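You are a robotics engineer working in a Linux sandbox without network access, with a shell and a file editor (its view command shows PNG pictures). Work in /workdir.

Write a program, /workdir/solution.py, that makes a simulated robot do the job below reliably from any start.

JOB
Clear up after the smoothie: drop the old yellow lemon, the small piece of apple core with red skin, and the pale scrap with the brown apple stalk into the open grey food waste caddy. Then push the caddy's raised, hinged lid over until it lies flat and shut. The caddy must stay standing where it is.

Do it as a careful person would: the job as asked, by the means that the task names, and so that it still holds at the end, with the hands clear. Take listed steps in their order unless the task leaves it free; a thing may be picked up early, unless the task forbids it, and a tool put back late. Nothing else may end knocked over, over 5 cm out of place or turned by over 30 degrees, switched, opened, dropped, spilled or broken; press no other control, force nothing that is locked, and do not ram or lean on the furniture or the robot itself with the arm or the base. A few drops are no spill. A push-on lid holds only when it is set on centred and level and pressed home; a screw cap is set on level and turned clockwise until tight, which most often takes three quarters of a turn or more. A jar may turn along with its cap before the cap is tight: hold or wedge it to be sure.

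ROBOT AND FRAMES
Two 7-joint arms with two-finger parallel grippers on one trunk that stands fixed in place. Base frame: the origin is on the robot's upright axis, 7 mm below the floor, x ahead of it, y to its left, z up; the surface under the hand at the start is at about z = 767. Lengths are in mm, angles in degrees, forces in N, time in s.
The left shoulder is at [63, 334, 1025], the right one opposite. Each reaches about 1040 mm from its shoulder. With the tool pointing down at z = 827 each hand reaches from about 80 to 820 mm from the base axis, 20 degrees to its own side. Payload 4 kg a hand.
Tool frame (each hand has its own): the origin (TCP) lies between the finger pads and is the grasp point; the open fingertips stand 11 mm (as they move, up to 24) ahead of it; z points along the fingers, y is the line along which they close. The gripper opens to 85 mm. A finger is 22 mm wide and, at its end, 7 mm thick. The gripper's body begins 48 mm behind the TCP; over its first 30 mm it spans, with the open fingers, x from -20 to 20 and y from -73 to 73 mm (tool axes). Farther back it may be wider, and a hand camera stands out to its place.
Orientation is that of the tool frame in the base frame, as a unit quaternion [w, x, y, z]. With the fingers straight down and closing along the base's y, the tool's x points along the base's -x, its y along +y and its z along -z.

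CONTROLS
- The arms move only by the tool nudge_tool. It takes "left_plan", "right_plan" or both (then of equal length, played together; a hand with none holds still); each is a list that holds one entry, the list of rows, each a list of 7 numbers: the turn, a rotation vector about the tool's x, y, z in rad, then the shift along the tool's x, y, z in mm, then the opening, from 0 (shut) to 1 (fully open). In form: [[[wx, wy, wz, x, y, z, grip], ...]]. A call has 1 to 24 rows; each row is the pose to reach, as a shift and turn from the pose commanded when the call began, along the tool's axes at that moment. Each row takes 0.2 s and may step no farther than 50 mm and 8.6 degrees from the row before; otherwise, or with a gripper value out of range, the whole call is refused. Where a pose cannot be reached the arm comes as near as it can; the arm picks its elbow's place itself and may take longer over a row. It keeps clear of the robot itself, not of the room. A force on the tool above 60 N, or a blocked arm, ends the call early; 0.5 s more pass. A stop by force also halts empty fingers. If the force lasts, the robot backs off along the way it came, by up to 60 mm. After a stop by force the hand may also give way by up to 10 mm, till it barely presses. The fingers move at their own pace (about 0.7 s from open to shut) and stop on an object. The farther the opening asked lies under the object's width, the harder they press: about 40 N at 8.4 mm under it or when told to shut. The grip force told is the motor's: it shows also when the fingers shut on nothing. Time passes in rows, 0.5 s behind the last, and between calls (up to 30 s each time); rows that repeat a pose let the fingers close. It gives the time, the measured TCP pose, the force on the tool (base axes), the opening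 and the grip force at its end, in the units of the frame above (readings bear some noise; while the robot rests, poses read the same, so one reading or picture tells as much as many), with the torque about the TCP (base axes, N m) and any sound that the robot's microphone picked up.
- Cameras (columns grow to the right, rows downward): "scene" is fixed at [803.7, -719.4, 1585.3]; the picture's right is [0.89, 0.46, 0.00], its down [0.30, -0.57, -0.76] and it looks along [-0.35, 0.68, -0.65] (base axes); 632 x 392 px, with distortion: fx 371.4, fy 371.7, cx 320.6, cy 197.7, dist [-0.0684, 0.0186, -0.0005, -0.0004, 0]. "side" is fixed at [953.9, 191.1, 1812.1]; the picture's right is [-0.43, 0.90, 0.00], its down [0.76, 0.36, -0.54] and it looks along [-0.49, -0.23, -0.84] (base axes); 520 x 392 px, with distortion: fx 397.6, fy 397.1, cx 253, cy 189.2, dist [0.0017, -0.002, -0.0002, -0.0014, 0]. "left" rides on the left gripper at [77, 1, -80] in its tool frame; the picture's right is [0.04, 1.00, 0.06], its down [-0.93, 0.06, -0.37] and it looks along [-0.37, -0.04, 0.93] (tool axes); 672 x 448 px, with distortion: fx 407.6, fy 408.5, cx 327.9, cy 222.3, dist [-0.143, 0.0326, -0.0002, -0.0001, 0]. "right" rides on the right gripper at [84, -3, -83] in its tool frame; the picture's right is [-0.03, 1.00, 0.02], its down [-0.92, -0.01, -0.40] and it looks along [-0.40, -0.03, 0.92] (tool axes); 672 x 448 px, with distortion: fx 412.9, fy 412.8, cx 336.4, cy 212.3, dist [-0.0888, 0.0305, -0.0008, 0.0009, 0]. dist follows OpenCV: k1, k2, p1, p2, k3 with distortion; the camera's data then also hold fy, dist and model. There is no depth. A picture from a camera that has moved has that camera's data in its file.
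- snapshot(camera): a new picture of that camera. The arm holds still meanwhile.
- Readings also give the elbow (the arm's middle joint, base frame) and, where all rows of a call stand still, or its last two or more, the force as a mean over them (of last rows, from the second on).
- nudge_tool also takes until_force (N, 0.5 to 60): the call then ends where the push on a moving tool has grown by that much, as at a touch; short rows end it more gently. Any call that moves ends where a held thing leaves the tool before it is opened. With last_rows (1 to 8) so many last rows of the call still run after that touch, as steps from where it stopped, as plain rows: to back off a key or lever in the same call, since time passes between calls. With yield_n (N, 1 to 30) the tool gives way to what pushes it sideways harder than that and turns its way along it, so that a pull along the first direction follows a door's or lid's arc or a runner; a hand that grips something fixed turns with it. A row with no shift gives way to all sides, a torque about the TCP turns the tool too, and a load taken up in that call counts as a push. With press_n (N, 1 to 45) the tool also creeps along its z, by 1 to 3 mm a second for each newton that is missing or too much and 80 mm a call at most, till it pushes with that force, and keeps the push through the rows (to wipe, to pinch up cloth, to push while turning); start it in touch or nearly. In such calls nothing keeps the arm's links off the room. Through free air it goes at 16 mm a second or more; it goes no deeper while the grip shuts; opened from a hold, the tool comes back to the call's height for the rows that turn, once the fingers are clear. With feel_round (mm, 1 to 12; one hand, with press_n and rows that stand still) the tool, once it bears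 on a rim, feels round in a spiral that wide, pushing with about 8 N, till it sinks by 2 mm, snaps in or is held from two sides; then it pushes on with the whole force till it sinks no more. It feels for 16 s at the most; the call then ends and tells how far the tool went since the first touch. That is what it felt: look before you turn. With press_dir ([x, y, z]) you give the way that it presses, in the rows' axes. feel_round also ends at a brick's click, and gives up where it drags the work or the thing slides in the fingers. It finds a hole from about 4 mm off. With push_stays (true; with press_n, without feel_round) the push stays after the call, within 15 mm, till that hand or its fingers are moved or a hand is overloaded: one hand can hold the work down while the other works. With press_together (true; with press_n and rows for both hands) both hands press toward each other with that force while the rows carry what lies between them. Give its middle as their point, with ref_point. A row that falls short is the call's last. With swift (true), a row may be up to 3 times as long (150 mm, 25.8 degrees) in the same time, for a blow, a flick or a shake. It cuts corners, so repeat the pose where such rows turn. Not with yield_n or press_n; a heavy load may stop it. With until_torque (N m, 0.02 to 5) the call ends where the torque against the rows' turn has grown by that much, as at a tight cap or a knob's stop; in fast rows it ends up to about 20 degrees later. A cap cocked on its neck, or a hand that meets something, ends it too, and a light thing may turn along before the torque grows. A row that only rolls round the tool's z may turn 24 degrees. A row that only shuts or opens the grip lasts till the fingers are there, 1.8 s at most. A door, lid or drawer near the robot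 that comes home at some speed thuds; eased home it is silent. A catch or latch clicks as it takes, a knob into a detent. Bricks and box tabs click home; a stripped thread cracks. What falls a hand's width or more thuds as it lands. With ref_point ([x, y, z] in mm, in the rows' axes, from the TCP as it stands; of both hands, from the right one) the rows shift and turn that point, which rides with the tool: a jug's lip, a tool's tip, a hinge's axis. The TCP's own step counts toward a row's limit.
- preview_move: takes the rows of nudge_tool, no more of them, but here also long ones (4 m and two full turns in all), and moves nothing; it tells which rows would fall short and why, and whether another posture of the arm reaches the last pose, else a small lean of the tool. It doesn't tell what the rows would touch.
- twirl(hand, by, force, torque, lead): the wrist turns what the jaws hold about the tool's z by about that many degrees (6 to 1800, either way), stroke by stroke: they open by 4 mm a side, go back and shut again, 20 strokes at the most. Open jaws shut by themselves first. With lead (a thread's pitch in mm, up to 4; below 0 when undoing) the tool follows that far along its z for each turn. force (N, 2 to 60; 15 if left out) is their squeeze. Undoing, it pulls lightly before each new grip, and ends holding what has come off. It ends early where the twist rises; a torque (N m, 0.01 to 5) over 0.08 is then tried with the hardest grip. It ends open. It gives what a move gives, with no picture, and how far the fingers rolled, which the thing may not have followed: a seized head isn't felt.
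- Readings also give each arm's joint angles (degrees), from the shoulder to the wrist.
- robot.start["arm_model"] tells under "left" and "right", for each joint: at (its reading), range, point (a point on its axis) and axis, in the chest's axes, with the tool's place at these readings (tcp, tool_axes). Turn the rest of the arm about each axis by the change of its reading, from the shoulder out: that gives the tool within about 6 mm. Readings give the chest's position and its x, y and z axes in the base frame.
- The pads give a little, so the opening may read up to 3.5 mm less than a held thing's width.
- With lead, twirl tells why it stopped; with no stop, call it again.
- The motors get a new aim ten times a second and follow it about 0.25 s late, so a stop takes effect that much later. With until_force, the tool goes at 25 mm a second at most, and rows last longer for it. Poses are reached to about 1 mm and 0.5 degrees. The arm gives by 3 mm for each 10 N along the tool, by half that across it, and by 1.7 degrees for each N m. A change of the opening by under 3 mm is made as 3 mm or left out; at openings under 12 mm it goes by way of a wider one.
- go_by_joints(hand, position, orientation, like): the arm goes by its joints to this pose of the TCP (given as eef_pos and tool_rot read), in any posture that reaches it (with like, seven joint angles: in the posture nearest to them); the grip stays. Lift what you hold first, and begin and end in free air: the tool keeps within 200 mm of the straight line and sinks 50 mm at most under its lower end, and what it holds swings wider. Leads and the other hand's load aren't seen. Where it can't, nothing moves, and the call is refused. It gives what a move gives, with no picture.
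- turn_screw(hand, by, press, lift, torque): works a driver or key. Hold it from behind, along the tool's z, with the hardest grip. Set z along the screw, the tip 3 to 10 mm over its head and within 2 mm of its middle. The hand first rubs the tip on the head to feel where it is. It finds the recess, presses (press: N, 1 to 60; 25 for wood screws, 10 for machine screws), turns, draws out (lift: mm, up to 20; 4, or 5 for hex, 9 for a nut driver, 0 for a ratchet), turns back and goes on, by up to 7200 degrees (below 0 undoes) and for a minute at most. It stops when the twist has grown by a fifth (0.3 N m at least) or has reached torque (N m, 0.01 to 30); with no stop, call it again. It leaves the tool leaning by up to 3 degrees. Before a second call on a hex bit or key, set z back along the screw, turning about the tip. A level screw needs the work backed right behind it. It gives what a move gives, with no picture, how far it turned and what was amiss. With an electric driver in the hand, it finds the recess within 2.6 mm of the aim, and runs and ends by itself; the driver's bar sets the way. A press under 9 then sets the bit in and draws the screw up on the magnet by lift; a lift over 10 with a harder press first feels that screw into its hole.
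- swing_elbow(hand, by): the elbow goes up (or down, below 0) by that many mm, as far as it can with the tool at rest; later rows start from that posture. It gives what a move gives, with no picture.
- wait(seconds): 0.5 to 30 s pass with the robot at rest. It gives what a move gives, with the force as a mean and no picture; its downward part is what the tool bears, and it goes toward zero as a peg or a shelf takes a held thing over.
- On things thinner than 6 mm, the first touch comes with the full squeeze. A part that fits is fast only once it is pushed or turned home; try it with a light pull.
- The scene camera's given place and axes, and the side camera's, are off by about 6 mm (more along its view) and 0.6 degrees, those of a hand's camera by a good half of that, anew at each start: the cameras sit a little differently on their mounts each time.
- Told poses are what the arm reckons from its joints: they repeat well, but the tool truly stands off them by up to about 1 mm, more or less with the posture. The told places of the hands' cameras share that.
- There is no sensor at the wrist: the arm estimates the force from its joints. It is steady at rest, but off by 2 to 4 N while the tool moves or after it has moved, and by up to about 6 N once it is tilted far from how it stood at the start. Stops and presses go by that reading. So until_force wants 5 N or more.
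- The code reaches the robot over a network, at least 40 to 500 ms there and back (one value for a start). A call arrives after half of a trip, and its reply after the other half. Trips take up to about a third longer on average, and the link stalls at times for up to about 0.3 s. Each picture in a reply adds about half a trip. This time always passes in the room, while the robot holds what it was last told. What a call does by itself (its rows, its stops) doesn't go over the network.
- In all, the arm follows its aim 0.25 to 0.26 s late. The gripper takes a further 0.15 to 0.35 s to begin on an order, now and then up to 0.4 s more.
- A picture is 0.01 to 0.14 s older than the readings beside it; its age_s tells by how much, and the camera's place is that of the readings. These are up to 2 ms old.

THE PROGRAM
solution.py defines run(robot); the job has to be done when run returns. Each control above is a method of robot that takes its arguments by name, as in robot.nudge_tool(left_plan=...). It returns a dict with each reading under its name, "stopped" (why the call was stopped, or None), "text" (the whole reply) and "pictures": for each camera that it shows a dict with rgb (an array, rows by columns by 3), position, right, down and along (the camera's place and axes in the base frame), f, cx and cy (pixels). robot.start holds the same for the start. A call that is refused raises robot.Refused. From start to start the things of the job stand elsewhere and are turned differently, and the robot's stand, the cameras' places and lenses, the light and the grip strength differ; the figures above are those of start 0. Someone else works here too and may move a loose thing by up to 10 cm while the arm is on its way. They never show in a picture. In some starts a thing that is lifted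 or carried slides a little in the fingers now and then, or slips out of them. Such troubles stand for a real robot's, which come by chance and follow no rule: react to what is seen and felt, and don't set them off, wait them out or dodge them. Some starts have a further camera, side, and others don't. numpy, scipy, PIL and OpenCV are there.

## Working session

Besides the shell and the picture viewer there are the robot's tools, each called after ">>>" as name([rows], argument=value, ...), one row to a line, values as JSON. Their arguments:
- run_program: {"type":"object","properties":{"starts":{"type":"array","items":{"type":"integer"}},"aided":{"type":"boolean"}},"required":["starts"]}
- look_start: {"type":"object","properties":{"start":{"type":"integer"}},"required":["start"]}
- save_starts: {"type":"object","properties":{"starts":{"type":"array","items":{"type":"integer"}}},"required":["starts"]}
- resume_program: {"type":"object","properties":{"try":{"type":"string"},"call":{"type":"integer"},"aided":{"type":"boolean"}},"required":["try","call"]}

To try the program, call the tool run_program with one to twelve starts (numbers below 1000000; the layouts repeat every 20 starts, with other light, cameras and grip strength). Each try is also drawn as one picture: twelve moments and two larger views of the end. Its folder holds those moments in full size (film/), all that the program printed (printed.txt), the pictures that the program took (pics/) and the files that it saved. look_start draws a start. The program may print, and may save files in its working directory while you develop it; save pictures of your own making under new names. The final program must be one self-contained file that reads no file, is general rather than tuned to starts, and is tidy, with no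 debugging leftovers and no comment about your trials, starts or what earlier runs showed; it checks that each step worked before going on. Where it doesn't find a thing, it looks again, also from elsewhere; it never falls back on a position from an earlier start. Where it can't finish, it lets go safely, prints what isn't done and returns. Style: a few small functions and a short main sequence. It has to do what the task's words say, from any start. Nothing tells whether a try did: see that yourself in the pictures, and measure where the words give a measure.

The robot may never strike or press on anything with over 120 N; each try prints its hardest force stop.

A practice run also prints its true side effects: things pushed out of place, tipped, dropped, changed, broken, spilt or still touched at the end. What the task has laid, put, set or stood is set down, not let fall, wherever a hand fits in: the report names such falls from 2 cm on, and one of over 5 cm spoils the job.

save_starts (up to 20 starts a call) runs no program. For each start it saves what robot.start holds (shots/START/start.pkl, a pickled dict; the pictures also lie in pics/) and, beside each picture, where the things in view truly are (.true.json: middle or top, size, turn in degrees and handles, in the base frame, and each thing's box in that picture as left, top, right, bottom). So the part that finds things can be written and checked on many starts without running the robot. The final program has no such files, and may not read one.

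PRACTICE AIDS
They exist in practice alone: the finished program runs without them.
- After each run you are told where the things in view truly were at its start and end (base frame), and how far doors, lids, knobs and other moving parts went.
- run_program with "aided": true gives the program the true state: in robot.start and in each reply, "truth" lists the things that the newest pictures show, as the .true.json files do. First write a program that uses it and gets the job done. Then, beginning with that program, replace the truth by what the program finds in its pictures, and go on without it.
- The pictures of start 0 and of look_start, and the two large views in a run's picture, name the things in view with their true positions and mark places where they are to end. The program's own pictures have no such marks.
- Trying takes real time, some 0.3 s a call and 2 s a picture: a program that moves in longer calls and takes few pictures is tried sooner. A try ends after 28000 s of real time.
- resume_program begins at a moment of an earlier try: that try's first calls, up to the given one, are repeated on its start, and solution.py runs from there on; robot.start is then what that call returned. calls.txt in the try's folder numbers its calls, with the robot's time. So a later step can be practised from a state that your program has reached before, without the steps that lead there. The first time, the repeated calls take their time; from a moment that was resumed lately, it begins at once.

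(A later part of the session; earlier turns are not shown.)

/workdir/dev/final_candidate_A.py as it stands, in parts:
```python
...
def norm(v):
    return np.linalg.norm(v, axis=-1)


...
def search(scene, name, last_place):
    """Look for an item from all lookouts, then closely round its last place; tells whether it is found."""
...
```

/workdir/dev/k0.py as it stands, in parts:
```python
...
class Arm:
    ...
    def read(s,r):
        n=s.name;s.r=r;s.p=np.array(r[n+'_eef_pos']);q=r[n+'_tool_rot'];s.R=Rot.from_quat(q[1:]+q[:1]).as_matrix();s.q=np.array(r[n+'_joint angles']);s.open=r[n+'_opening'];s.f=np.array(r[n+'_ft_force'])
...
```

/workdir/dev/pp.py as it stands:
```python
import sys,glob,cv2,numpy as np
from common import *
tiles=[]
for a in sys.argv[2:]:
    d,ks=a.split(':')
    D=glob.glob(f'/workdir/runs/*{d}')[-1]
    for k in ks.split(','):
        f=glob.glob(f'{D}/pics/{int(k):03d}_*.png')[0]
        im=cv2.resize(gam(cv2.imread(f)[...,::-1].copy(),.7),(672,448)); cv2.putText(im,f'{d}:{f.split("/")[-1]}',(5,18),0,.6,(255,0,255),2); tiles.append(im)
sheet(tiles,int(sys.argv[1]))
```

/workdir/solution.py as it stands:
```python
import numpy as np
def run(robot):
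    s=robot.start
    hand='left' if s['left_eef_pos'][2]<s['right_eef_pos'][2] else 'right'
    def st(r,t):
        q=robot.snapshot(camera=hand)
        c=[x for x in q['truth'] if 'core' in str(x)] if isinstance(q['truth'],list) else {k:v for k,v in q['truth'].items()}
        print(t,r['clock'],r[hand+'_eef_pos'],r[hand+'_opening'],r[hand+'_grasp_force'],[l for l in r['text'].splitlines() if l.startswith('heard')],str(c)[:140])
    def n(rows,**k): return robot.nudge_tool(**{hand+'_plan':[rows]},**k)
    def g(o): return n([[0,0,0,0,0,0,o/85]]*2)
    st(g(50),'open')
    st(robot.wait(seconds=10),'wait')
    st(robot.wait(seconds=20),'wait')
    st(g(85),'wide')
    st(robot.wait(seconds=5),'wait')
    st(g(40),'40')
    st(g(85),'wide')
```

```bash
cd /workdir/dev; cat > x5.py <<'E'
import numpy as np
from scipy.spatial.transform import Rotation as R
def run(robot):
    s=robot.start
    hand='left' if s['left_eef_pos'][2]<s['right_eef_pos'][2] else 'right'
    w,x,y,z=s[hand+'_tool_rot']; A=R.from_quat([x,y,z,w]).as_matrix(); up=A[2]
    print(A.round(2))
    def st(r,t):
        q=robot.snapshot(camera=hand)
        c=[(x['centre'],x['yaw'],x.get('tilt')) for x in q['truth'] if 'core' in x['name']]
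        loc=((np.array(c[0][0])-r[hand+'_eef_pos'])@A).round(1) if c else None
        print(t,r['clock'],r[hand+'_eef_pos'],r[hand+'_opening'],r[hand+'_grasp_force'],[l for l in r['text'].splitlines() if l.startswith('heard')],c,loc,r['stopped'])
        if not c or np.linalg.norm(loc)>70: raise StopIteration
    def n(rows,**k): return robot.nudge_tool(**{hand+'_plan':[[[float(v) for v in r] for r in rows]]},**k)
    def g(o): return n([[0,0,0,0,0,0,o/85]]*2)
    o=50/85
    try:
        st(g(50),'open')
        st(n([[0,0,0,*(up*h),o] for h in (45,90,45,0,45,90,45,0,0)]),'updown')
        st(n([[0,0,a,0,0,0,o] for a in (.2,-.2,.2,-.2,0,0)]),'roll')
        st(n([[0,0,0,*(up*h),o] for h in (120,120,20,20,120,120,20,20,20,0,0)],swift=True),'swift')
        st(n([[0,0,0,*(up*h),o] for h in (140,0,140,0,140,20,20,0,0)],swift=True),'swift2')
        for a in (30,26,22,19):
            st(g(a),str(a)); st(g(50),'50')
    except StopIteration: print('free')
E
cp x5.py ../solution.py
```

```text
(no output)
```

>>> resume_program(try="041_start306", call=120, aided=true)

```text
start 306: the program ran to its end; ended at 300 s after 26 calls; force stops 0; side effects: core scrap is still touched; picture: runs/044_start306/film.png
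truly, at the start (base frame, mm): apple core scrap middle [905.0, 43.0, 765.0], turned -128.0 degrees; caddy top [626.0, -340.0, 755.0], turned -19.0 degrees; apple stalk scrap middle [977.0, 121.0, 762.0], turned -76.0 degrees; lemon middle [540.0, -145.0, 778.0], turned -132.0 degrees; food waste caddy lid middle [657.0, -248.0, 1051.0], turned to 85.0 degrees (shut 0.0, open 108.0)
truly, at the end (base frame, mm): apple core scrap middle [608.0, -344.0, 901.0], turned 140.0 degrees; caddy top [626.0, -340.0, 755.0], turned -19.0 degrees; apple stalk scrap middle [977.0, 121.0, 762.0], turned -76.0 degrees; lemon middle [600.0, -334.0, 783.0], turned 71.0 degrees; food waste caddy lid middle [657.0, -249.0, 1051.0], turned to 85.0 degrees (shut 0.0, open 108.0); food waste caddy middle [626.0, -340.0, 850.0], turned -19.0 degrees; food waste caddy handle middle [658.0, -247.0, 912.0], turned to -94.0 degrees (shut -94.0, open 94.0); glass mug middle [891.0, -620.0, 807.0], turned -94.0 degrees
truly, parts that move: food waste caddy lid turns from 0 (shut) to 108 (open) degrees: 85 at the start, 85 to 85 on the way, 85 at the end; food waste caddy handle turns from -94 (shut) to 94 (open) degrees: -94 at the start, -94 to -94 on the way, -94 at the end
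[[ 0.06 -1.    0.07]
 [-0.99 -0.05  0.12]
 [-0.12 -0.08 -0.99]]
open 274.7 [624.1, -347.8, 926.2] 50.4 0.1 [] [([609.0, -344.0, 902.0], 142.0, 50)] [-1.8 16.7 23.4] None
updown 277.2 [624.1, -348.5, 926.1] 50.4 0.0 [] [([609.0, -344.0, 902.0], 142.0, 50)] [-2.5 16.7 23.4] None
roll 279.3 [624.4, -348.0, 926.0] 50.4 0.0 [] [([609.0, -344.0, 902.0], 142.0, 49)] [-2.  17.  23.2] None
swift 282.7 [624.0, -348.2, 925.7] 50.4 0.1 [] [([609.0, -344.0, 901.0], 142.0, 49)] [-2.1 16.6 23.9] None
swift2 286.6 [623.8, -348.5, 925.6] 50.4 0.1 [] [([608.0, -344.0, 901.0], 142.0, 50)] [-2.4 17.4 23.8] None
30 288.4 [623.8, -348.5, 925.6] 30.4 0.0 [] [([619.0, -344.0, 900.0], 142.0, 50)] [-1.7  6.5 25.6] None
50 290.1 [623.8, -348.5, 925.6] 50.4 0.1 [] [([608.0, -344.0, 901.0], 142.0, 50)] [-2.4 17.4 23.8] None
26 291.6 [623.8, -348.5, 925.6] 26.4 0.1 [] [([621.0, -343.0, 899.0], 142.0, 50)] [-2.4  4.6 26.8] None
50 293.1 [623.8, -348.5, 925.6] 50.4 0.0 [] [([608.0, -344.0, 901.0], 142.0, 50)] [-2.4 17.4 23.8] None
22 294.8 [623.8, -348.5, 925.6] 22.4 0.1 [] [([623.0, -343.0, 899.0], 142.0, 50)] [-2.3  2.6 27. ] None
50 296.2 [623.8, -348.5, 925.6] 50.4 0.1 [] [([608.0, -344.0, 901.0], 142.0, 50)] [-2.4 17.4 23.8] None
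19 297.9 [623.8, -348.5, 925.6] 22.0 8.6 [] [([623.0, -343.0, 899.0], 142.0, 50)] [-2.3  2.6 27. ] None
50 299.6 [623.8, -348.5, 925.6] 49.9 0.1 [] [([608.0, -344.0, 901.0], 140.0, 50)] [-2.4 17.4 23.8] None
```

>>> resume_program(try="041_start305", call=123, aided=true)

```text
start 305: the program ran to its end; ended at 317 s after 18 calls; force stops 0; side effects: none; picture: runs/045_start305/film.png
truly, at the start (base frame, mm): apple core scrap middle [967.0, 180.0, 770.0], turned 29.0 degrees; caddy top [440.0, 4.0, 761.0], turned -95.0 degrees; apple stalk scrap middle [856.0, 275.0, 768.0], turned -75.0 degrees; lemon middle [540.0, 205.0, 787.0], turned 46.0 degrees; food waste caddy lid middle [536.0, -5.0, 1054.0], turned to 85.0 degrees (shut 0.0, open 108.0); food waste caddy handle middle [537.0, -5.0, 916.0], turned to -94.0 degrees (shut -94.0, open 94.0); food waste caddy middle [440.0, 4.0, 854.0], turned -95.0 degrees
truly, at the end (base frame, mm): apple core scrap middle [478.0, 64.0, 764.0], turned 91.0 degrees; caddy top [440.0, 4.0, 761.0], turned -95.0 degrees; apple stalk scrap middle [860.0, 269.0, 768.0], turned -76.0 degrees; lemon middle [394.0, 57.0, 788.0], turned -95.0 degrees; food waste caddy lid middle [535.0, -5.0, 1054.0], turned to 84.9 degrees (shut 0.0, open 108.0); food waste caddy middle [440.0, 4.0, 854.0], turned -95.0 degrees; food waste caddy handle middle [537.0, -5.0, 916.0], turned to -94.0 degrees (shut -94.0, open 94.0); apple piece middle [641.0, 370.0, 923.0], turned 133.0 degrees; raspberry middle [655.0, 369.0, 926.0], turned 178.0 degrees; apple piece middle [633.0, 390.0, 927.0], turned -83.0 degrees; raspberry middle [660.0, 388.0, 920.0], turned -80.0 degrees; apple piece middle [673.0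, 381.0, 933.0], turned 58.0 degrees; apple piece middle [631.0, 405.0, 905.0], turned -85.0 degrees
truly, parts that move: food waste caddy lid turns from 0 (shut) to 108 (open) degrees: 85 at the start, 84.9 to 85 on the way, 84.9 at the end; food waste caddy handle turns from -94 (shut) to 94 (open) degrees: -94 at the start, -94 to -94 on the way, -94 at the end; steel tall-cup rotor turns from 0 (shut) to 360 (open) degrees: -0 at the start, -0 to -0 on the way, -0 at the end
[[-0.95 -0.28  0.14]
 [-0.29  0.96 -0.02]
 [-0.12 -0.06 -0.99]]
open 296.4 [435.2, 2.2, 928.0] 49.9 0.1 [] [([454.0, -9.0, 921.0], -119.0, 50)] [-13.7 -15.6   9.8] None
updown 299.1 [435.1, 2.0, 928.2] 49.9 0.0 [] [([454.0, -9.0, 921.0], -118.0, 50)] [-13.9 -15.4  10. ] None
roll 301.5 [435.0, 1.4, 928.2] 49.9 0.0 [] [([454.0, -10.0, 921.0], -118.0, 50)] [-13.8 -15.8  10. ] None
swift 305.1 [435.1, 1.9, 928.3] 49.9 0.1 [] [([454.0, -10.0, 921.0], -118.0, 50)] [-13.6 -16.3  10.1] None
swift2 309.1 [435.1, 2.4, 928.3] 49.9 0.0 [] [([454.0, -9.0, 921.0], -118.0, 50)] [-13.7 -15.8  10.1] None
30 310.8 [435.1, 2.3, 928.5] 29.9 0.1 [] [([451.0, 0.0, 918.0], -118.0, 50)] [-13.1  -6.   12.6] None
50 312.7 [435.1, 2.4, 928.5] 49.9 0.0 [] [([454.0, -9.0, 921.0], -118.0, 50)] [-13.7 -15.8  10.3] None
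26 314.6 [435.1, 2.4, 928.5] 26.1 0.1 [] [([451.0, 2.0, 918.0], -118.0, 50)] [-13.7  -4.2  12.6] None
50 316.3 [435.1, 2.4, 928.5] 49.9 0.1 ['heard: thud'] [([478.0, 64.0, 764.0], 91.0, 166)] [-38.2  57.1 167.3] None
free
```

```bash
cd /workdir/dev; cp final_candidate_A.py ../solution.py; cat p7_debug.py; cat lg; cat sm.py; sed -n 95,135p ../runs/039_start246/log.txt | cut -c1-220
```

```text
# ---- development wrapper
import pickle as _pk, time as _time, traceback as _tb, sys as _sys
_run = run
class _Spy:
    def __init__(s, robot):
        s.r = robot; s.start = robot.start; s.Refused = robot.Refused; s.log = open('log.txt', 'w'); s.pics = []; s.clock = 0; s.last = robot.start
    def __getattr__(s, n):
        def call(**k):
            f = _sys._getframe(1); st = []; sc = None
            while f and f.f_code.co_name != 'run': st.append(f.f_code.co_name); sc = f.f_locals.get('scene', sc); f = f.f_back
            st = '>'.join(x for x in st[::-1] if x not in ('nudge', 'throw_away', 'take_view', 'swing_to', 'slide', 'clear_up', 'try_to_carry', 'note', 'carry', 'shut_lid', 'look', 'look_again'))
            try: r = getattr(s.r, n)(**k)
            except s.r.Refused as e: print(s.clock, st, 'REFUSED', e, file=s.log); raise
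            tr = {t['name']: t for t in r.get('truth', [])}
            if n == 'snapshot':
                s.pics.append(dict(cam=k['camera'], pic=r['pictures'][k['camera']], where=st, truth=tr, read={a: b for a, b in s.last.items() if a not in ('pictures', 'truth')},
                    scene=sc and dict(table=sc.table, cup=sc.cup, caddy=sc.caddy and dict(vars(sc.caddy)), items={a: dict(vars(b)) for a, b in sc.items.items()})))
                print('   pic', len(s.pics) - 1, k['camera'], st, {a[-10:]: tr[a]['centre'] for a in (LEMON, CORE, STALK) if a in tr}, file=s.log)
            else:
                h = k.get('hand') or ('left' if 'left_plan' in k else 'right'); s.clock = r['clock']; s.last = r
                ex = [l[:90] for l in r['text'].split('\n') if not l.startswith(('left_', 'right_', 'chest', 'clock')) and 'joints allow' not in l]
                dq = '' if 'like' not in k else 'dq%.0f' % abs(np.array(k['like']) - r[h + '_joint angles']).max()
                print('%.0f' % s.clock, h[0], st, np.round(r[h + '_eef_pos'], 1).tolist(), dq, 'f', np.round(r[h + '_ft_force']).astype(int).tolist(), 'o', r[h + '_opening'], r[h + '_grasp_force'], *ex, file=s.log)
            s.log.flush()
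            return r
        return call
def _wrap(name, show):
    fn = globals()[name]
    def w(*a, **k):
        r = fn(*a, **k); print('   #', name, show(r, *a), file=_spy.log); return r
    w.__code__ = w.__code__.replace(co_name='nudge'); globals()[name] = w
def _it(sc): return {n[-10:]: (i.spot.round().tolist(), int(i.area)) for n, i in sc.items.items()}
def _cd(c): return c.foot.round(1).tolist(), round(c.yaw / DEG), round(float(c.scale), 3)
def _re(r, sc, arm, *a): return arm.name, r and ('%.2f' % r.cost, 'tilt', round(np.arccos(-r.axes[2, 2] * .99999) / DEG), r.end.round().tolist(), (r.joints / DEG).round().astype(int).tolist())
_wrap('take_stock', lambda r, sc, *a: (sc.table, sc.cup.tolist(), _cd(sc.caddy), _it(sc)))
_wrap('feel_table', lambda r, sc: sc.table)
_wrap('find_table', lambda r, *a: r)
_wrap('fit_caddy', lambda r, *a: (round(float(r[0])), _cd(r[1])))
_wrap('sight_near', lambda r, *a: r and (r.name[-10:], r.spot.round(1).tolist(), int(r.area), 'axis', round(r.axis / DEG), 'w %.1f' % r.width(r.axis)))
_wrap('find_lid', lambda r, *a: round(r / DEG, 1))
_wrap('plan_set_down', lambda r, *a: _re(r[0], *a))
for _n in ('plan_grasp', 'plan_drop', 'plan_push', 'plan_touch'): _wrap(_n, _re)
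def run(robot):
    global _spy
    _spy = _Spy(robot); t = _time.time()
    try: _run(_spy)
    except Exception: print(_tb.format_exc()[-900:])
    _pk.dump((robot.start, _spy.pics), open('views.pkl', 'wb'))
    print('clock %.0f real %.0f cpu %.0f pics %d' % (_spy.clock, _time.time() - t, _time.process_time(), len(_spy.pics)))
#!/bin/sh
# lg rundir from to
sed 's/{.*}//; s/the commanded pose.*//; s/the force on the tool changed by as much as was asked/touch/' /workdir/runs/$1/log.txt | sed -n "${2:-1},${3:-9999}p" | cut -c1-${4:-170}
"""compact summary of runs: python3 sm.py 031"""
import sys,re,glob,pickle
G=pickle.load(open('/workdir/dev/gt.pkl','rb'))
for d in sorted(glob.glob(f'/workdir/runs/{sys.argv[1]}*')):
    L=open(d+'/log.txt').read().split('\n'); n=int(d.split('start')[1]); out=[]; hold=[]; last=''
    out.append('tab %s>%.1f (%.0f)'%([l for l in L if '# find_table' in l][0].split()[-1],float(([l for l in L if '# feel_table' in l] or ['0'])[0].split()[-1]),G[n%20][0][4]))
    rounds=0; peak=0; tilt=''
    for l in L:
        m=re.search(r"plan_grasp \('(.)\w+', \('([\d.]+)', 'tilt', (\d+)",l)
        if m: tilt='c%.1f t%s'%(float(m[2]),m[3])
        m=re.match(r'(\d+) (.) (\S+) \[.*\] o ([\d.-]+) ([\d.]+)(.*)',l)
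        if not m: continue
        w,o,f=m[3],float(m[4]),float(m[5])
        if 'take_hold>grip_' in w:
            if not rounds: gt=m[2]+' '+tilt
            rounds+=1; peak=max(peak,f); hold=[(o,f)]
        elif rounds and not w.startswith('take_hold') and 'release' not in w and 'withdraw' not in w: hold.append((o,f)); last=w.split('>')[0]
        elif rounds:
            out.append('[%s n%d pk%.0f o%.1f>%.1f F%.1f>%.1f %s]'%(gt,rounds,peak,hold[0][0],hold[-1][0],hold[0][1],hold[-1][1],last)); rounds=peak=0; last=''
        if m[6].strip() and not (('take_hold'==w or 'touch' in w or w=='set_down') and 'changed by' in m[6]) and 'heard' not in m[6][:8] and w!='press_lid': out.append('\n     !'+m[1]+' '+w+m[6][:70]+'\n    ')
    print(d.split('/')[-1],' '.join(out),'refused',sum('REFUSED' in l for l in L),'maxdq',max(int(x) for x in re.findall(r' dq(\d+)','\n'.join(L))),'press',sum(' press_lid [' in l for l in L)-1,'stock',sum('# take_stock' in l for l in L))
   pic 10 left drop>approach_caddy>caddy_has_moved {}
   pic 11 right drop>approach_caddy>caddy_has_moved {}
   pic 12 scene drop>approach_caddy>caddy_has_moved {}
   # fit_caddy (73, ([627.3, -333.3, 751.5], 69, 1.048))
195 r drop [627.1, -349.0, 926.6]  f [0, 1, 2] o 53.1 3.8
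196 r drop>release>set_grip [627.1, -349.1, 927.6]  f [0, 1, 2] o 74.2 0.1 heard: thud
198 r drop [626.7, -349.7, 1036.7]  f [0, 0, 1] o 74.2 0.0
204 r withdraw>move_to [530.5, -489.8, 1189.2] dq0 f [0, -1, 3] o 74.2 0.0
209 r withdraw>move_to [400.5, -540.4, 1339.7] dq0 f [2, 2, 2] o 74.2 0.1
210 r withdraw>set_grip [399.6, -540.1, 1340.1]  f [1, 1, 4] o 85.1 0.0
   # plan_grasp ('left', ('4.25', 'tilt', 51, [898.0, 33.0, 782.0], [-35, 67, 0, 43, 55, 50, -83]))
   # plan_grasp ('right', ('3.32', 'tilt', 42, [901.0, 34.0, 784.0], [25, 61, 0, 48, -8, 30, 12]))
   # plan_drop ('left', ('4.13', 'tilt', 48, [598.0, -339.0, 948.0], [-62, 59, 0, 32, 37, 56, -54]))
   # plan_drop ('right', ('1.31', 'tilt', 8, [627.0, -349.0, 927.0], [-6, 34, 0, 62, 7, 81, 80]))
   # plan_grasp ('right', ('3.32', 'tilt', 42, [901.0, 34.0, 784.0], [25, 61, 0, 48, -8, 30, 12]))
219 r take_hold>line_up>approach>move_to [538.7, -385.8, 1293.0] dq1 f [1, 0, 3] o 85.1 0.0
222 r take_hold>line_up>approach>move_to [738.3, -133.4, 1186.9] dq2 f [0, 1, 4] o 85.1 0.0
225 r take_hold>line_up>approach>move_to [858.3, 19.7, 899.8] dq1 f [0, 1, 3] o 85.1 0.1
226 r take_hold>line_up>approach>go [858.5, 19.3, 901.0]  f [1, -1, 4] o 85.1 0.1
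   pic 13 right take_hold>line_up>sight_near {}
   # sight_near ('core scrap', [902.4, 42.6, 758.5], 441, 'axis', -66, 'w 19.7')
   # plan_grasp ('right', ('3.04', 'tilt', 42, [895.0, 39.0, 784.0], [26, 60, 0, 49, -8, 29, 12]))
227 r take_hold>line_up>approach>go [853.2, 23.7, 900.7]  f [1, 1, 3] o 85.1 0.1
228 r take_hold>line_up>go [881.4, 34.1, 821.1]  f [1, 0, 1] o 66.6 0.0
   pic 14 right take_hold>line_up>sight_near {}
   # sight_near ('core scrap', [901.6, 43.3, 758.5], 450, 'axis', -68, 'w 20.3')
230 r take_hold [895.2, 40.0, 801.7]  f [-1, 2, 2] o 48.3 0.2
234 r take_hold [894.3, 40.3, 781.4]  f [0, 1, 4] o 48.3 0.3 stopped in row 15 (right hand): the force on the tool changed by as much as was asked; the
235 r take_hold>set_grip [894.5, 40.0, 782.7]  f [0, 0, 5] o 35.2 0.4
236 r take_hold>grip_firmly>set_grip [894.2, 40.4, 783.0]  f [0, 0, 6] o 30.4 0.0
238 r take_hold>grip_firmly>set_grip [893.8, 40.0, 783.1]  f [0, 0, 6] o 27.5 0.8
239 r take_hold>grip_firmly>set_grip [893.9, 39.5, 783.3]  f [-2, 1, 6] o 25.0 1.0
241 r take_hold>grip_firmly>set_grip [894.0, 39.8, 783.6]  f [-2, 1, 5] o 23.0 4.5
242 r take_hold>grip_firmly>set_grip [894.4, 40.0, 783.5]  f [-2, 0, 6] o 22.7 21.0
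244 r lift [894.0, 40.1, 791.5]  f [-1, 2, 2] o 22.1 18.2
246 r lift>rest [894.0, 40.0, 791.0]  f [-1, 2, 2] o 22.1 17.6
248 r lift>go [883.9, 35.3, 812.1]  f [0, 3, 2] o 22.1 17.8
249 r go [853.3, 24.8, 901.6]  f [1, 1, 3] o 22.1 17.8
   # plan_drop ('right', ('1.08', 'tilt', 8, [627.0, -349.0, 927.0], [-6, 34, 0, 62, 7, 81, 80]))
256 r drop>approach_caddy>approach>move_to [860.4, -248.5, 1195.3] dq0 f [0, -1, 2] o 22.1 18.1
257 r drop>approach_caddy>approach>move_to [766.1, -435.8, 1143.1] dq1 f [-1, 2, 0] o 22.1 17.4
```

```bash
cd /workdir/dev; cat x4.py; cat t_map.py | head -60
```

```text
def run(robot):
    import pickle
    scene = Scene(robot, [Arm(robot, "left"), Arm(robot, "right")])
    survey(scene)
    arm = scene.arms[0]; rng = np.random.default_rng(int(robot.start['pictures']['left']['rgb'].sum()))
    out = []
    def tr():
        for cam in ('left','right','scene'):
            T = {t['name']: t for t in robot.snapshot(camera=cam)['truth']}
            if CORE in T: return T[CORE]
    t = tr(); ground = t['foot_top_z'][0]; home = xyz(715, 110, t['centre'][2]); radial = bearing(home - arm.shoulder)
    def down(t, yaw, pitch, along, side, opening):
        R = tool_axes(yaw, pitch * DEG, yaw)
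        c = xyz(*t['centre'][:2], ground) + heading((t['yaw'] - 30) * DEG) * 4.0
        corner = R @ [-11 * np.sign(pitch), 0, fingertip(20)]
        end = c + heading(yaw) * along + heading(yaw + np.pi / 2) * side - corner
        arm.grip = opening
        if arm.tcp[2] > 1000 or abs(arm.inverse(end, R) - arm.joints).max() > 70 * DEG: move_to(scene, arm, arm.inverse(end + 45 * UP, R))
        arm.slide(end + 25 * UP, R, step=10); arm.slide(end + 7 * UP, R, step=6)
        arm.slide(end - 10 * UP, step=2, until_force=6)
        return arm.tcp - end
    def close(w):
        seq = []; arm.set_grip(w)
        while arm.squeeze < 6 and arm.grip > 12:
            arm.set_grip(arm.grip - 3.2); seq.append((arm.opening, arm.squeeze))
        return seq
    def normalise(t, turn_by):
        y0 = ((t['yaw'] + 52 + turn_by / 2 + 110) % 180 - 110 - turn_by / 2) * DEG
        down(t, y0, 0, 0, 0, 38); close(27); z = arm.tcp[2]
        arm.slide(arm.tcp + 15 * UP, step=5)
        for f in (.5, 1): arm.slide(xyz(*home[:2], z + 15), tool_axes(y0 + f * turn_by * DEG, 0, 0))
        arm.slide(xyz(*home[:2], z + 1.5), step=4); arm.set_grip(45); arm.slide(arm.tcp + 45 * UP)
        return tr()
    for k in range(72):
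        if k % 8 == 0: t = normalise(t, 80 + rng.uniform(-10, 10))
        for _ in range(3):
            if norm(home - t['centre']) > 35 or t['tilt'] > 10: t = normalise(t, 0)
        pitch, along = rng.choice([25, 35, 45]), rng.uniform(-8, 8)
        yaw = radial + rng.uniform(-25, 25) * DEG
        d = down(t, yaw, pitch, along, 0, 48); low = arm.tcp.copy(); seq = close(36 + rng.uniform(0, 3.2)); rise = arm.tcp[2] - low[2]
        rec = dict(t=t, pitch=pitch, along=along, yaw=yaw, d=d, seq=seq, rise=rise, pic=len(robot.pics) - 1, held=None)
        if arm.squeeze > 5:
            arm.slide(low + 15 * UP, step=5); arm.nudge(np.array([[0, 0, 0, 0, 8, 0], [0, 0, 0, 0, 0, 0]] * 5 + [[0] * 6] * 6))
            rec['held'] = (arm.opening, arm.squeeze, tr()); arm.slide(low + 2 * UP, step=5)
        out.append(rec); pickle.dump(out, open('x.pkl', 'wb'))
        arm.set_grip(50); arm.slide(low + 40 * UP); t = tr()
from common import *
R=[]
for f in sorted(glob.glob('/workdir/runs/030_*/x.pkl')):
    r=pickle.load(open(f,'rb')); print(f,len(r),np.round(np.median([x['d'] for x in r],0),1)); R+=r
im=np.full((3*230,1500,3),255,np.uint8)
for j,p in enumerate((25,35,45)):
    for a in range(0,361,20): cv2.line(im,(30+a*4,j*230+10),(30+a*4,j*230+210),(220,220,220)); cv2.putText(im,str(a),(20+a*4,j*230+225),0,.4,0)
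    for a in range(-8,9,4): cv2.line(im,(30,j*230+110-a*12),(1470,j*230+110-a*12),(220,220,220)); cv2.putText(im,str(a),(2,j*230+114-a*12),0,.4,0)
    n=0;k=0
    for x in R:
        if x['pitch']!=p or x['t']['tilt']>10: continue
        rel=(np.degrees(x['yaw'])-x['t']['yaw'])%360; h=x['held']
        ok=h and h[2] and h[1]>3 and h[2]['centre'][2]-x['t']['centre'][2]>5
        good=ok and h[2]['tilt']<8 and x['seq'] and x['seq'][-1][0]-h[0]<1.2
        col=(0,170,0) if good else (240,170,0) if ok else (220,0,0)
        c=(int(30+rel*4),int(j*230+110-x['along']*12)); cv2.circle(im,c,6,col,-1 if x['d'][2]<2 else 2); n+=1;k+=bool(ok)
        if ok: cv2.putText(im,'%.0f'%h[0],(c[0]+6,c[1]+4),0,.35,0)
    print(p,n,k)
sheet([im],1)
```

```bash
cd /workdir/dev; cat > r7.py <<'E'
"""core grip sequences from logs"""
import sys,re,glob
for pre in sys.argv[1:]:
  for d in sorted(glob.glob(f'/workdir/runs/{pre}*')):
    try: L=open(d+'/log.txt').read().split('\n')
    except: continue
    name=None; seq=[]; tilt=''
    for l in L:
        m=re.search(r"plan_grasp \('(.)\w+', \('([\d.]+)', 'tilt', (\d+)",l)
        if m and not seq: tilt='%s t%s'%(m[1],m[3])
        m=re.search(r"sight_near \('([^']+)'",l)
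        if m: name=m[1]
        m=re.match(r'(\d+) (.) (\S+) \[.*\] o ([\d.-]+) ([\d.]+)(.*)',l)
        if not m or name!='core scrap': continue
        w,o,f=m[3],float(m[4]),float(m[5])
        if w=='take_hold>set_grip' and not seq: seq=['w%.0f:'%(o-5)]; last=(o,f); ph=0; continue
        if not seq: continue
        if 'release' in w or 'withdraw' in w or w=='take_hold>set_grip':
            print(d[-12:].replace('_start',':'),tilt,' '.join(seq),'=>',w.split('>')[0],'THUD' if 'thud' in l else ''); seq=[]; continue
        if 'take_hold' not in w and not ph: seq.append('|'); ph=1
        if (not ph and f>0.4) or ph and (abs(o-last[0])>.5 or abs(f-last[1])>3): seq.append('%.1f/%.0f%s'%(o,f,'*' if 'keep' in w else '')); last=(o,f)
        if 'thud' in l: seq.append('thud')
E
python3 r7.py 031 032 033 034 035 039
```

```text
031:101 l t0 w22: 20.8/4 20.5/33 | 19.2/19 => drop 
031:104 l t0 w19: 20.0/15 20.0/38 | => set_down 
031:104 r t18 w20: 20.0/7 19.6/29 | => drop THUD
031:105 l t42 w33: 34.8/1 32.1/0 27.9/1 23.1/17 | => drop THUD
031:106 r t42 w30: 22.5/2 22.5/19 | => drop THUD
031:108 r t54 w34: 29.4/1 25.0/5 25.0/29 | 24.0/24 => drop THUD
031:110 l t21 w22: 24.0/1 22.0/8 22.0/26 | 21.6/23 => set_down 
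031:110 r t9 w22: 22.0/8 21.6/30 | => drop THUD
032:102 l t0 w21: 22.6/10 21.8/35 | => drop 
032:103 l t9 w20: 22.5/1 20.8/6 20.4/35 | 19.1/25 18.9/21 => drop THUD
032:107 r t36 w34: 33.5/4 30.0/0 24.4/1 24.4/4 24.4/19 | => drop THUD
032:109 l t12 w22: 21.6/6 21.6/26 | => drop THUD
032:111 l t21 w35: 27.6/4 26.0/1 24.4/20 | => drop 
032:113 l t18 w33: 30.7/1 28.5/2 25.6/4 25.3/19 | 24.8/14 => drop THUD
032:114 r t42 w30: 28.9/4 28.9/28 | 28.3/27 24.4/0 => withdraw 
032:114 r t42 w28: 24.4/12 23.7/26 | => drop 
032:115 l t3 w24: 23.2/1 22.8/12 22.4/24 | => set_down 
032:115 l t0 w23: 22.8/4 22.8/10 22.8/24 | => set_down 
032:115 r t21 w24: 22.8/9 22.4/24 | => drop THUD
032:116 r t36 w33: 24.4/14 23.9/37 | => drop THUD
032:117 r t42 w23: 23.2/1 22.8/11 22.3/30 | 22.3/24 => drop 
032:118 l t39 w24: 26.0/1 19.2/1 16.4/1 15.6/14 14.4/32 | 13.7/25 13.3/21 => set_down 
032:118 r t9 w22: 21.6/1 21.2/21 | 17.6/0 thud => withdraw 
032:118 r t0 w22: 21.6/9 21.2/28 | 20.8/22 => drop 
032:152 r t12 w21: 22.0/1 21.3/9 20.7/25 | => drop 
033:120 l t24 w32: 24.0/0 23.6/13 23.6/20 | => drop THUD
033:121 l t0 w22: 23.5/1 21.5/6 21.2/15 20.8/26 | => drop THUD
033:123 l t12 w21: 20.5/3 20.5/20 | 19.4/17 15.1/0 thud => withdraw 
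033:127 r t39 w33: 30.4/0 24.4/11 24.0/36 | => drop 
033:135 l t0 w24: 24.1/2 24.1/14 23.8/26 | 23.0/25 22.3/16 => set_down 
033:135 r t21 w23: 23.0/11 23.0/14 23.0/27 | 22.0/17 => drop THUD
033:199 l t3 w21: 15.8/0 11.5/9 => take_hold 
033:199 l t0 w22: 21.6/11 21.6/14 21.6/23 | 20.9/22 => drop THUD
034:200 l t24 w33: 27.3/1 23.9/6 23.9/21 | => drop 
034:201 l t0 w21: 23.3/1 21.1/9 21.1/27 | => drop 
034:202 l t0 w22: 22.3/3 22.3/5 22.1/15 22.1/27 | 21.2/24 => drop THUD
034:203 l t12 w20: 20.3/27 | 17.6/2 19.5/0 => withdraw 
034:203 l t12 w20: 19.1/9 18.7/31 | => drop THUD
034:204 l t0 w20: 19.9/18 | => set_down 
034:204 r t21 w22: 19.9/20 | 16.3/0 thud => withdraw 
034:205 l t42 w32: 30.4/1 23.6/13 23.2/35 | => drop THUD
034:206 r t39 w30: 26.9/1 24.0/0 23.0/10 22.7/30 | 21.1/20 16.3/0 thud => withdraw 
034:206 r t39 w30: 31.4/1 23.0/7 23.0/19 | => drop THUD
034:207 r t39 w34: 24.3/12 24.3/37 | 24.0/33 => drop THUD
034:208 r t54 w33: 35.6/1 32.9/1 26.0/1 24.8/10 24.5/29 | => drop 
034:209 l t12 w22: 21.5/6 21.2/11 21.2/23 | => drop THUD
034:210 l t21 w22: 22.4/2 22.1/6 22.1/18 | => set_down 
034:210 r t9 w22: 22.1/3 22.1/13 21.6/23 | => drop 
034:211 l t21 w29: 24.0/27 | => drop THUD
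035:212 r t12 w22: 20.8/3 20.4/27 | => drop THUD
035:213 l t18 w31: 24.4/6 24.4/13 24.4/22 | 23.2/21 => drop THUD
035:214 r t42 w29: 29.2/7 28.8/27 | 23.6/2 => withdraw 
035:215 l t3 w24: 25.2/1 24.0/7 23.2/23 | => set_down 
035:215 r t21 w24: 23.2/5 22.8/22 | => drop THUD
035:216 r t33 w33: 23.9/3 23.9/8 23.2/34 | => drop THUD
035:217 r t42 w24: 24.8/1 22.3/2 22.0/25 | => drop THUD
035:218 l t39 w25: 23.2/1 19.9/8 19.9/16 | 19.2/13 18.8/22 => set_down 
035:218 r t9 w23: 22.0/3 22.0/9 21.7/21 | => drop 
035:219 l t0 w20: 21.2/1 20.8/12 20.8/28 | => drop 
035:226 r t42 w30: 31.3/0 29.9/9 29.9/26 | => drop 
035:232 r t12 w22: 23.7/1 20.9/1 20.4/12 20.4/21 | 13.6/0 thud => withdraw 
035:235 l t0 w25: 23.5/5 23.1/10 23.1/23 | => set_down 
035:235 r t21 w24: 23.1/7 23.1/13 23.1/29 | 22.4/28 => drop THUD
035:238 l t39 w24: 20.0/5 19.3/20 | 18.7/14 18.0/32 => set_down 
035:238 r t9 w23: 22.9/2 22.3/1 21.2/16 | 21.2/33 => drop THUD
039:214 r t42 w30: 30.0/6 29.6/27 | => drop THUD
039:216 r t39 w31: 23.9/6 23.6/21 | 22.9/18 22.3/9 22.3/36* => drop THUD
039:224 l t0 w20: 20.0/6 20.0/11 20.0/21 | 19.2/20 => set_down 
039:224 r t21 w20: 22.0/1 19.5/20 | 28.0/2 19.5/10* 19.5/21* 11.5/0 thud 10.0/0* 6.8/0* 2.0/0* => withdraw 
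039:224 r t30 w30: 27.2/1 18.8/8 20.0/1 => take_hold 
039:224 l t9 w22: 24.5/3 24.5/11 24.5/20 | 22.8/17 => drop THUD
039:225 l t42 w32: 32.4/1 26.9/1 23.3/10 23.3/36 | 22.8/33 => drop THUD
039:227 r t39 w33: 35.5/1 33.6/9 33.3/16 24.3/6 24.3/17 | => drop THUD
039:228 r t54 w35: 31.2/1 27.2/0 24.4/0 24.0/11 23.6/33 | => drop 
039:231 l t21 w32: 24.8/2 24.8/19 | => drop THUD
039:234 r t42 w29: 23.2/1 22.8/10 22.4/30 | 21.6/26 => drop 
039:236 r t39 w32: 31.3/0 30.8/21 | 27.1/0 thud 24.4/0* 21.2/0* 18.4/0* 15.2/0* 11.3/0* 8.1/0* 5.5/0* 10.8/0* 0.0/77* => withdraw 
039:237 r t42 w24: 25.2/1 23.1/5 23.1/23 | 22.5/20 => drop THUD
039:246 r t42 w30: 27.5/1 25.0/1 23.0/4 22.7/21 | 22.1/18 => drop 
039:256 r t42 w30: 30.9/3 30.9/5 23.7/2 23.1/13 23.1/26 | => drop THUD
```

```bash
cd /workdir/dev; python3 pp.py 3 041_start306:196,199,218 041_start305:164,167,185; cat > x5.py <<'E'
import numpy as np
from scipy.spatial.transform import Rotation as R
def run(robot):
    s=robot.start
    hand='left' if s['left_eef_pos'][2]<s['right_eef_pos'][2] else 'right'
    w,x,y,z=s[hand+'_tool_rot']; A=R.from_quat([x,y,z,w]).as_matrix(); up=A[2]
    def st(r,t):
        q=robot.snapshot(camera=hand)
        c=[(x['centre'],x['yaw'],x.get('tilt')) for x in q['truth'] if 'core' in x['name']]
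        loc=((np.array(c[0][0])-r[hand+'_eef_pos'])@A).round(1) if c else None
        print(t,r['clock'],r[hand+'_opening'],r[hand+'_grasp_force'],[l for l in r['text'].splitlines() if l.startswith('heard')],c,loc,r['stopped'])
        if not c or np.linalg.norm(loc)>70: raise StopIteration
    def n(rows,**k): return robot.nudge_tool(**{hand+'_plan':[[[float(v) for v in r] for r in rows]]},**k)
    def g(o): return n([[0,0,0,0,0,0,o/85]]*2)
    o=50/85
    try:
        st(g(50),'open')
        for a in (19,19,19,17,17,17,15,15,15):
            r=g(a); print(a,r[hand+'_opening'],r[hand+'_grasp_force']); st(g(45),'45')
    except StopIteration: print('free')
E
cp x5.py ../solution.py
```

```text
(no output)
```

>>> resume_program(try="041_start306", call=120, aided=true)

```text
start 306: the program ran to its end; ended at 307 s after 29 calls; force stops 0; side effects: core scrap is still touched; core scrap does not stay where it was left; picture: runs/046_start306/film.png
truly, at the start (base frame, mm): apple core scrap middle [905.0, 43.0, 765.0], turned -128.0 degrees; caddy top [626.0, -340.0, 755.0], turned -19.0 degrees; apple stalk scrap middle [977.0, 121.0, 762.0], turned -76.0 degrees; lemon middle [540.0, -145.0, 778.0], turned -132.0 degrees; food waste caddy lid middle [657.0, -248.0, 1051.0], turned to 85.0 degrees (shut 0.0, open 108.0)
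truly, at the end (base frame, mm): apple core scrap middle [610.0, -343.0, 899.0], turned 134.0 degrees; caddy top [626.0, -340.0, 755.0], turned -19.0 degrees; apple stalk scrap middle [977.0, 121.0, 762.0], turned -76.0 degrees; lemon middle [600.0, -334.0, 783.0], turned 71.0 degrees; food waste caddy lid middle [657.0, -249.0, 1051.0], turned to 85.0 degrees (shut 0.0, open 108.0); food waste caddy middle [626.0, -340.0, 850.0], turned -19.0 degrees; food waste caddy handle middle [658.0, -247.0, 912.0], turned to -94.0 degrees (shut -94.0, open 94.0); glass mug middle [891.0, -620.0, 807.0], turned -94.0 degrees
truly, parts that move: food waste caddy lid turns from 0 (shut) to 108 (open) degrees: 85 at the start, 85 to 85 on the way, 85 at the end; food waste caddy handle turns from -94 (shut) to 94 (open) degrees: -94 at the start, -94 to -94 on the way, -94 at the end
open 274.7 50.4 0.1 [] [([609.0, -344.0, 902.0], 142.0, 50)] [-1.8 16.7 23.4] None
19 21.6 8.5
45 278.0 45.1 0.0 [] [([611.0, -343.0, 901.0], 141.0, 50)] [-2.5 14.7 24.6] None
19 21.6 8.7
45 281.5 44.9 0.1 [] [([611.0, -343.0, 901.0], 140.0, 50)] [-2.4 14.7 24.6] None
19 21.6 6.4
45 284.9 44.9 0.0 [] [([611.0, -343.0, 901.0], 140.0, 51)] [-2.4 14.7 24.6] None
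17 21.6 14.8
45 288.7 45.1 0.0 [] [([611.0, -343.0, 900.0], 139.0, 51)] [-2.3 14.8 25.6] None
17 21.1 14.9
45 291.8 45.1 0.1 [] [([611.0, -343.0, 900.0], 139.0, 51)] [-2.3 14.8 25.6] None
17 21.1 14.6
45 295.5 45.1 0.1 [] [([611.0, -343.0, 900.0], 138.0, 51)] [-2.3 14.8 25.6] None
15 20.9 19.3
45 299.4 44.9 0.0 [] [([611.0, -343.0, 900.0], 137.0, 52)] [-2.3 14.8 25.6] None
15 20.5 18.1
45 303.1 45.1 0.1 [] [([610.0, -344.0, 900.0], 135.0, 52)] [-1.4 15.9 25.4] None
15 20.0 19.2
45 306.4 44.9 0.2 [] [([610.0, -343.0, 899.0], 134.0, 53)] [-2.2 15.9 26.5] None
```

View /workdir/dev/a.png

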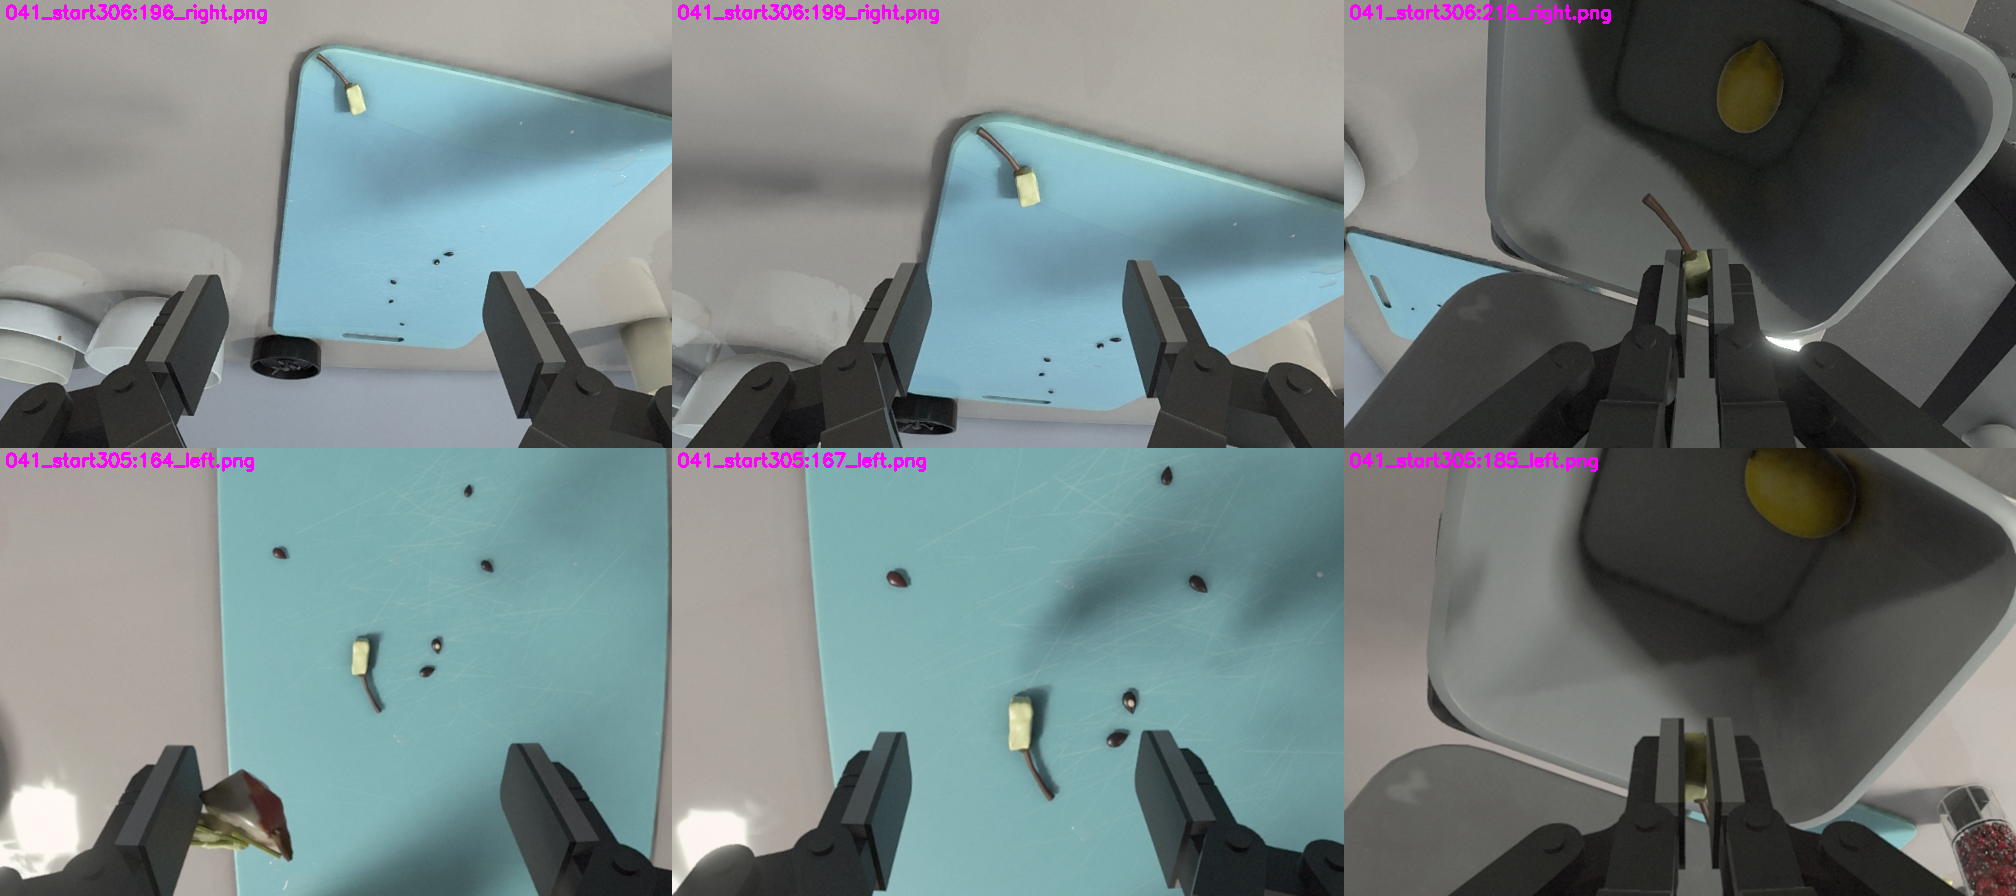

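```bash
cd /workdir/dev; sed -i 's/for a in (19,19,19,17,17,17,15,15,15)/for a in (15,)*4+(13,)*8+(10,)*4/' x5.py; cp x5.py ../solution.py; grep -n "23.6 2" ../runs/035_start214/log.txt | head -3 | cut -c1-150;  grep -n "o 23.6" ../runs/035_start214/log.txt | head -3 | cut -c1-150
```

```text
135:301 r drop>approach_caddy>approach>move_to [917.8, -225.8, 1151.5] dq1 f [1, 1, 3] o 23.6 1.6
136:307 r withdraw>move_to [674.9, -536.4, 1234.0] dq1 f [0, 1, 2] o 23.6 1.0
137:312 r withdraw>move_to [399.8, -539.7, 1340.2] dq3 f [1, 0, -1] o 23.6 1.5
```

>>> resume_program(try="041_start306", call=120, aided=true)

```text
start 306: the program ran to its end; ended at 300 s after 23 calls; force stops 0; side effects: none; picture: runs/047_start306/film.png
truly, at the start (base frame, mm): apple core scrap middle [905.0, 43.0, 765.0], turned -128.0 degrees; caddy top [626.0, -340.0, 755.0], turned -19.0 degrees; apple stalk scrap middle [977.0, 121.0, 762.0], turned -76.0 degrees; lemon middle [540.0, -145.0, 778.0], turned -132.0 degrees; food waste caddy lid middle [657.0, -248.0, 1051.0], turned to 85.0 degrees (shut 0.0, open 108.0)
truly, at the end (base frame, mm): apple core scrap middle [703.0, -359.0, 766.0], turned 48.0 degrees; caddy top [626.0, -340.0, 755.0], turned -19.0 degrees; apple stalk scrap middle [977.0, 121.0, 762.0], turned -76.0 degrees; lemon middle [600.0, -334.0, 783.0], turned 71.0 degrees; food waste caddy lid middle [657.0, -249.0, 1051.0], turned to 85.0 degrees (shut 0.0, open 108.0); food waste caddy middle [626.0, -340.0, 850.0], turned -19.0 degrees; food waste caddy handle middle [658.0, -247.0, 912.0], turned to -94.0 degrees (shut -94.0, open 94.0); glass mug middle [891.0, -620.0, 807.0], turned -94.0 degrees
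truly, parts that move: food waste caddy lid turns from 0 (shut) to 108 (open) degrees: 85 at the start, 85 to 85 on the way, 85 at the end; food waste caddy handle turns from -94 (shut) to 94 (open) degrees: -94 at the start, -94 to -94 on the way, -94 at the end
open 274.7 50.4 0.1 [] [([609.0, -344.0, 902.0], 142.0, 50)] [-1.8 16.7 23.4] None
15 21.6 24.2
45 278.5 45.1 0.0 [] [([611.0, -343.0, 901.0], 140.0, 50)] [-2.4 14.7 24.6] None
15 21.6 24.0
45 282.0 45.1 0.1 [] [([611.0, -343.0, 900.0], 139.0, 51)] [-2.3 14.8 25.5] None
15 21.1 24.4
45 285.6 44.9 0.0 [] [([611.0, -343.0, 900.0], 137.0, 52)] [-2.3 14.8 25.5] None
15 20.9 18.4
45 289.2 44.4 0.0 [] [([611.0, -343.0, 900.0], 136.0, 52)] [-2.3 14.8 25.5] None
13 20.5 31.9
45 292.7 44.9 0.1 [] [([610.0, -343.0, 899.0], 134.0, 53)] [-2.1 15.9 26.4] None
13 19.6 24.2
45 296.5 45.1 0.1 [] [([610.0, -343.0, 899.0], 132.0, 54)] [-2.1 15.9 26.4] None
13 13.2 0.1
45 299.7 45.1 0.0 [] [([703.0, -359.0, 766.0], 48.0, 138)] [ 35.  -65.7 162.6] None
free
```

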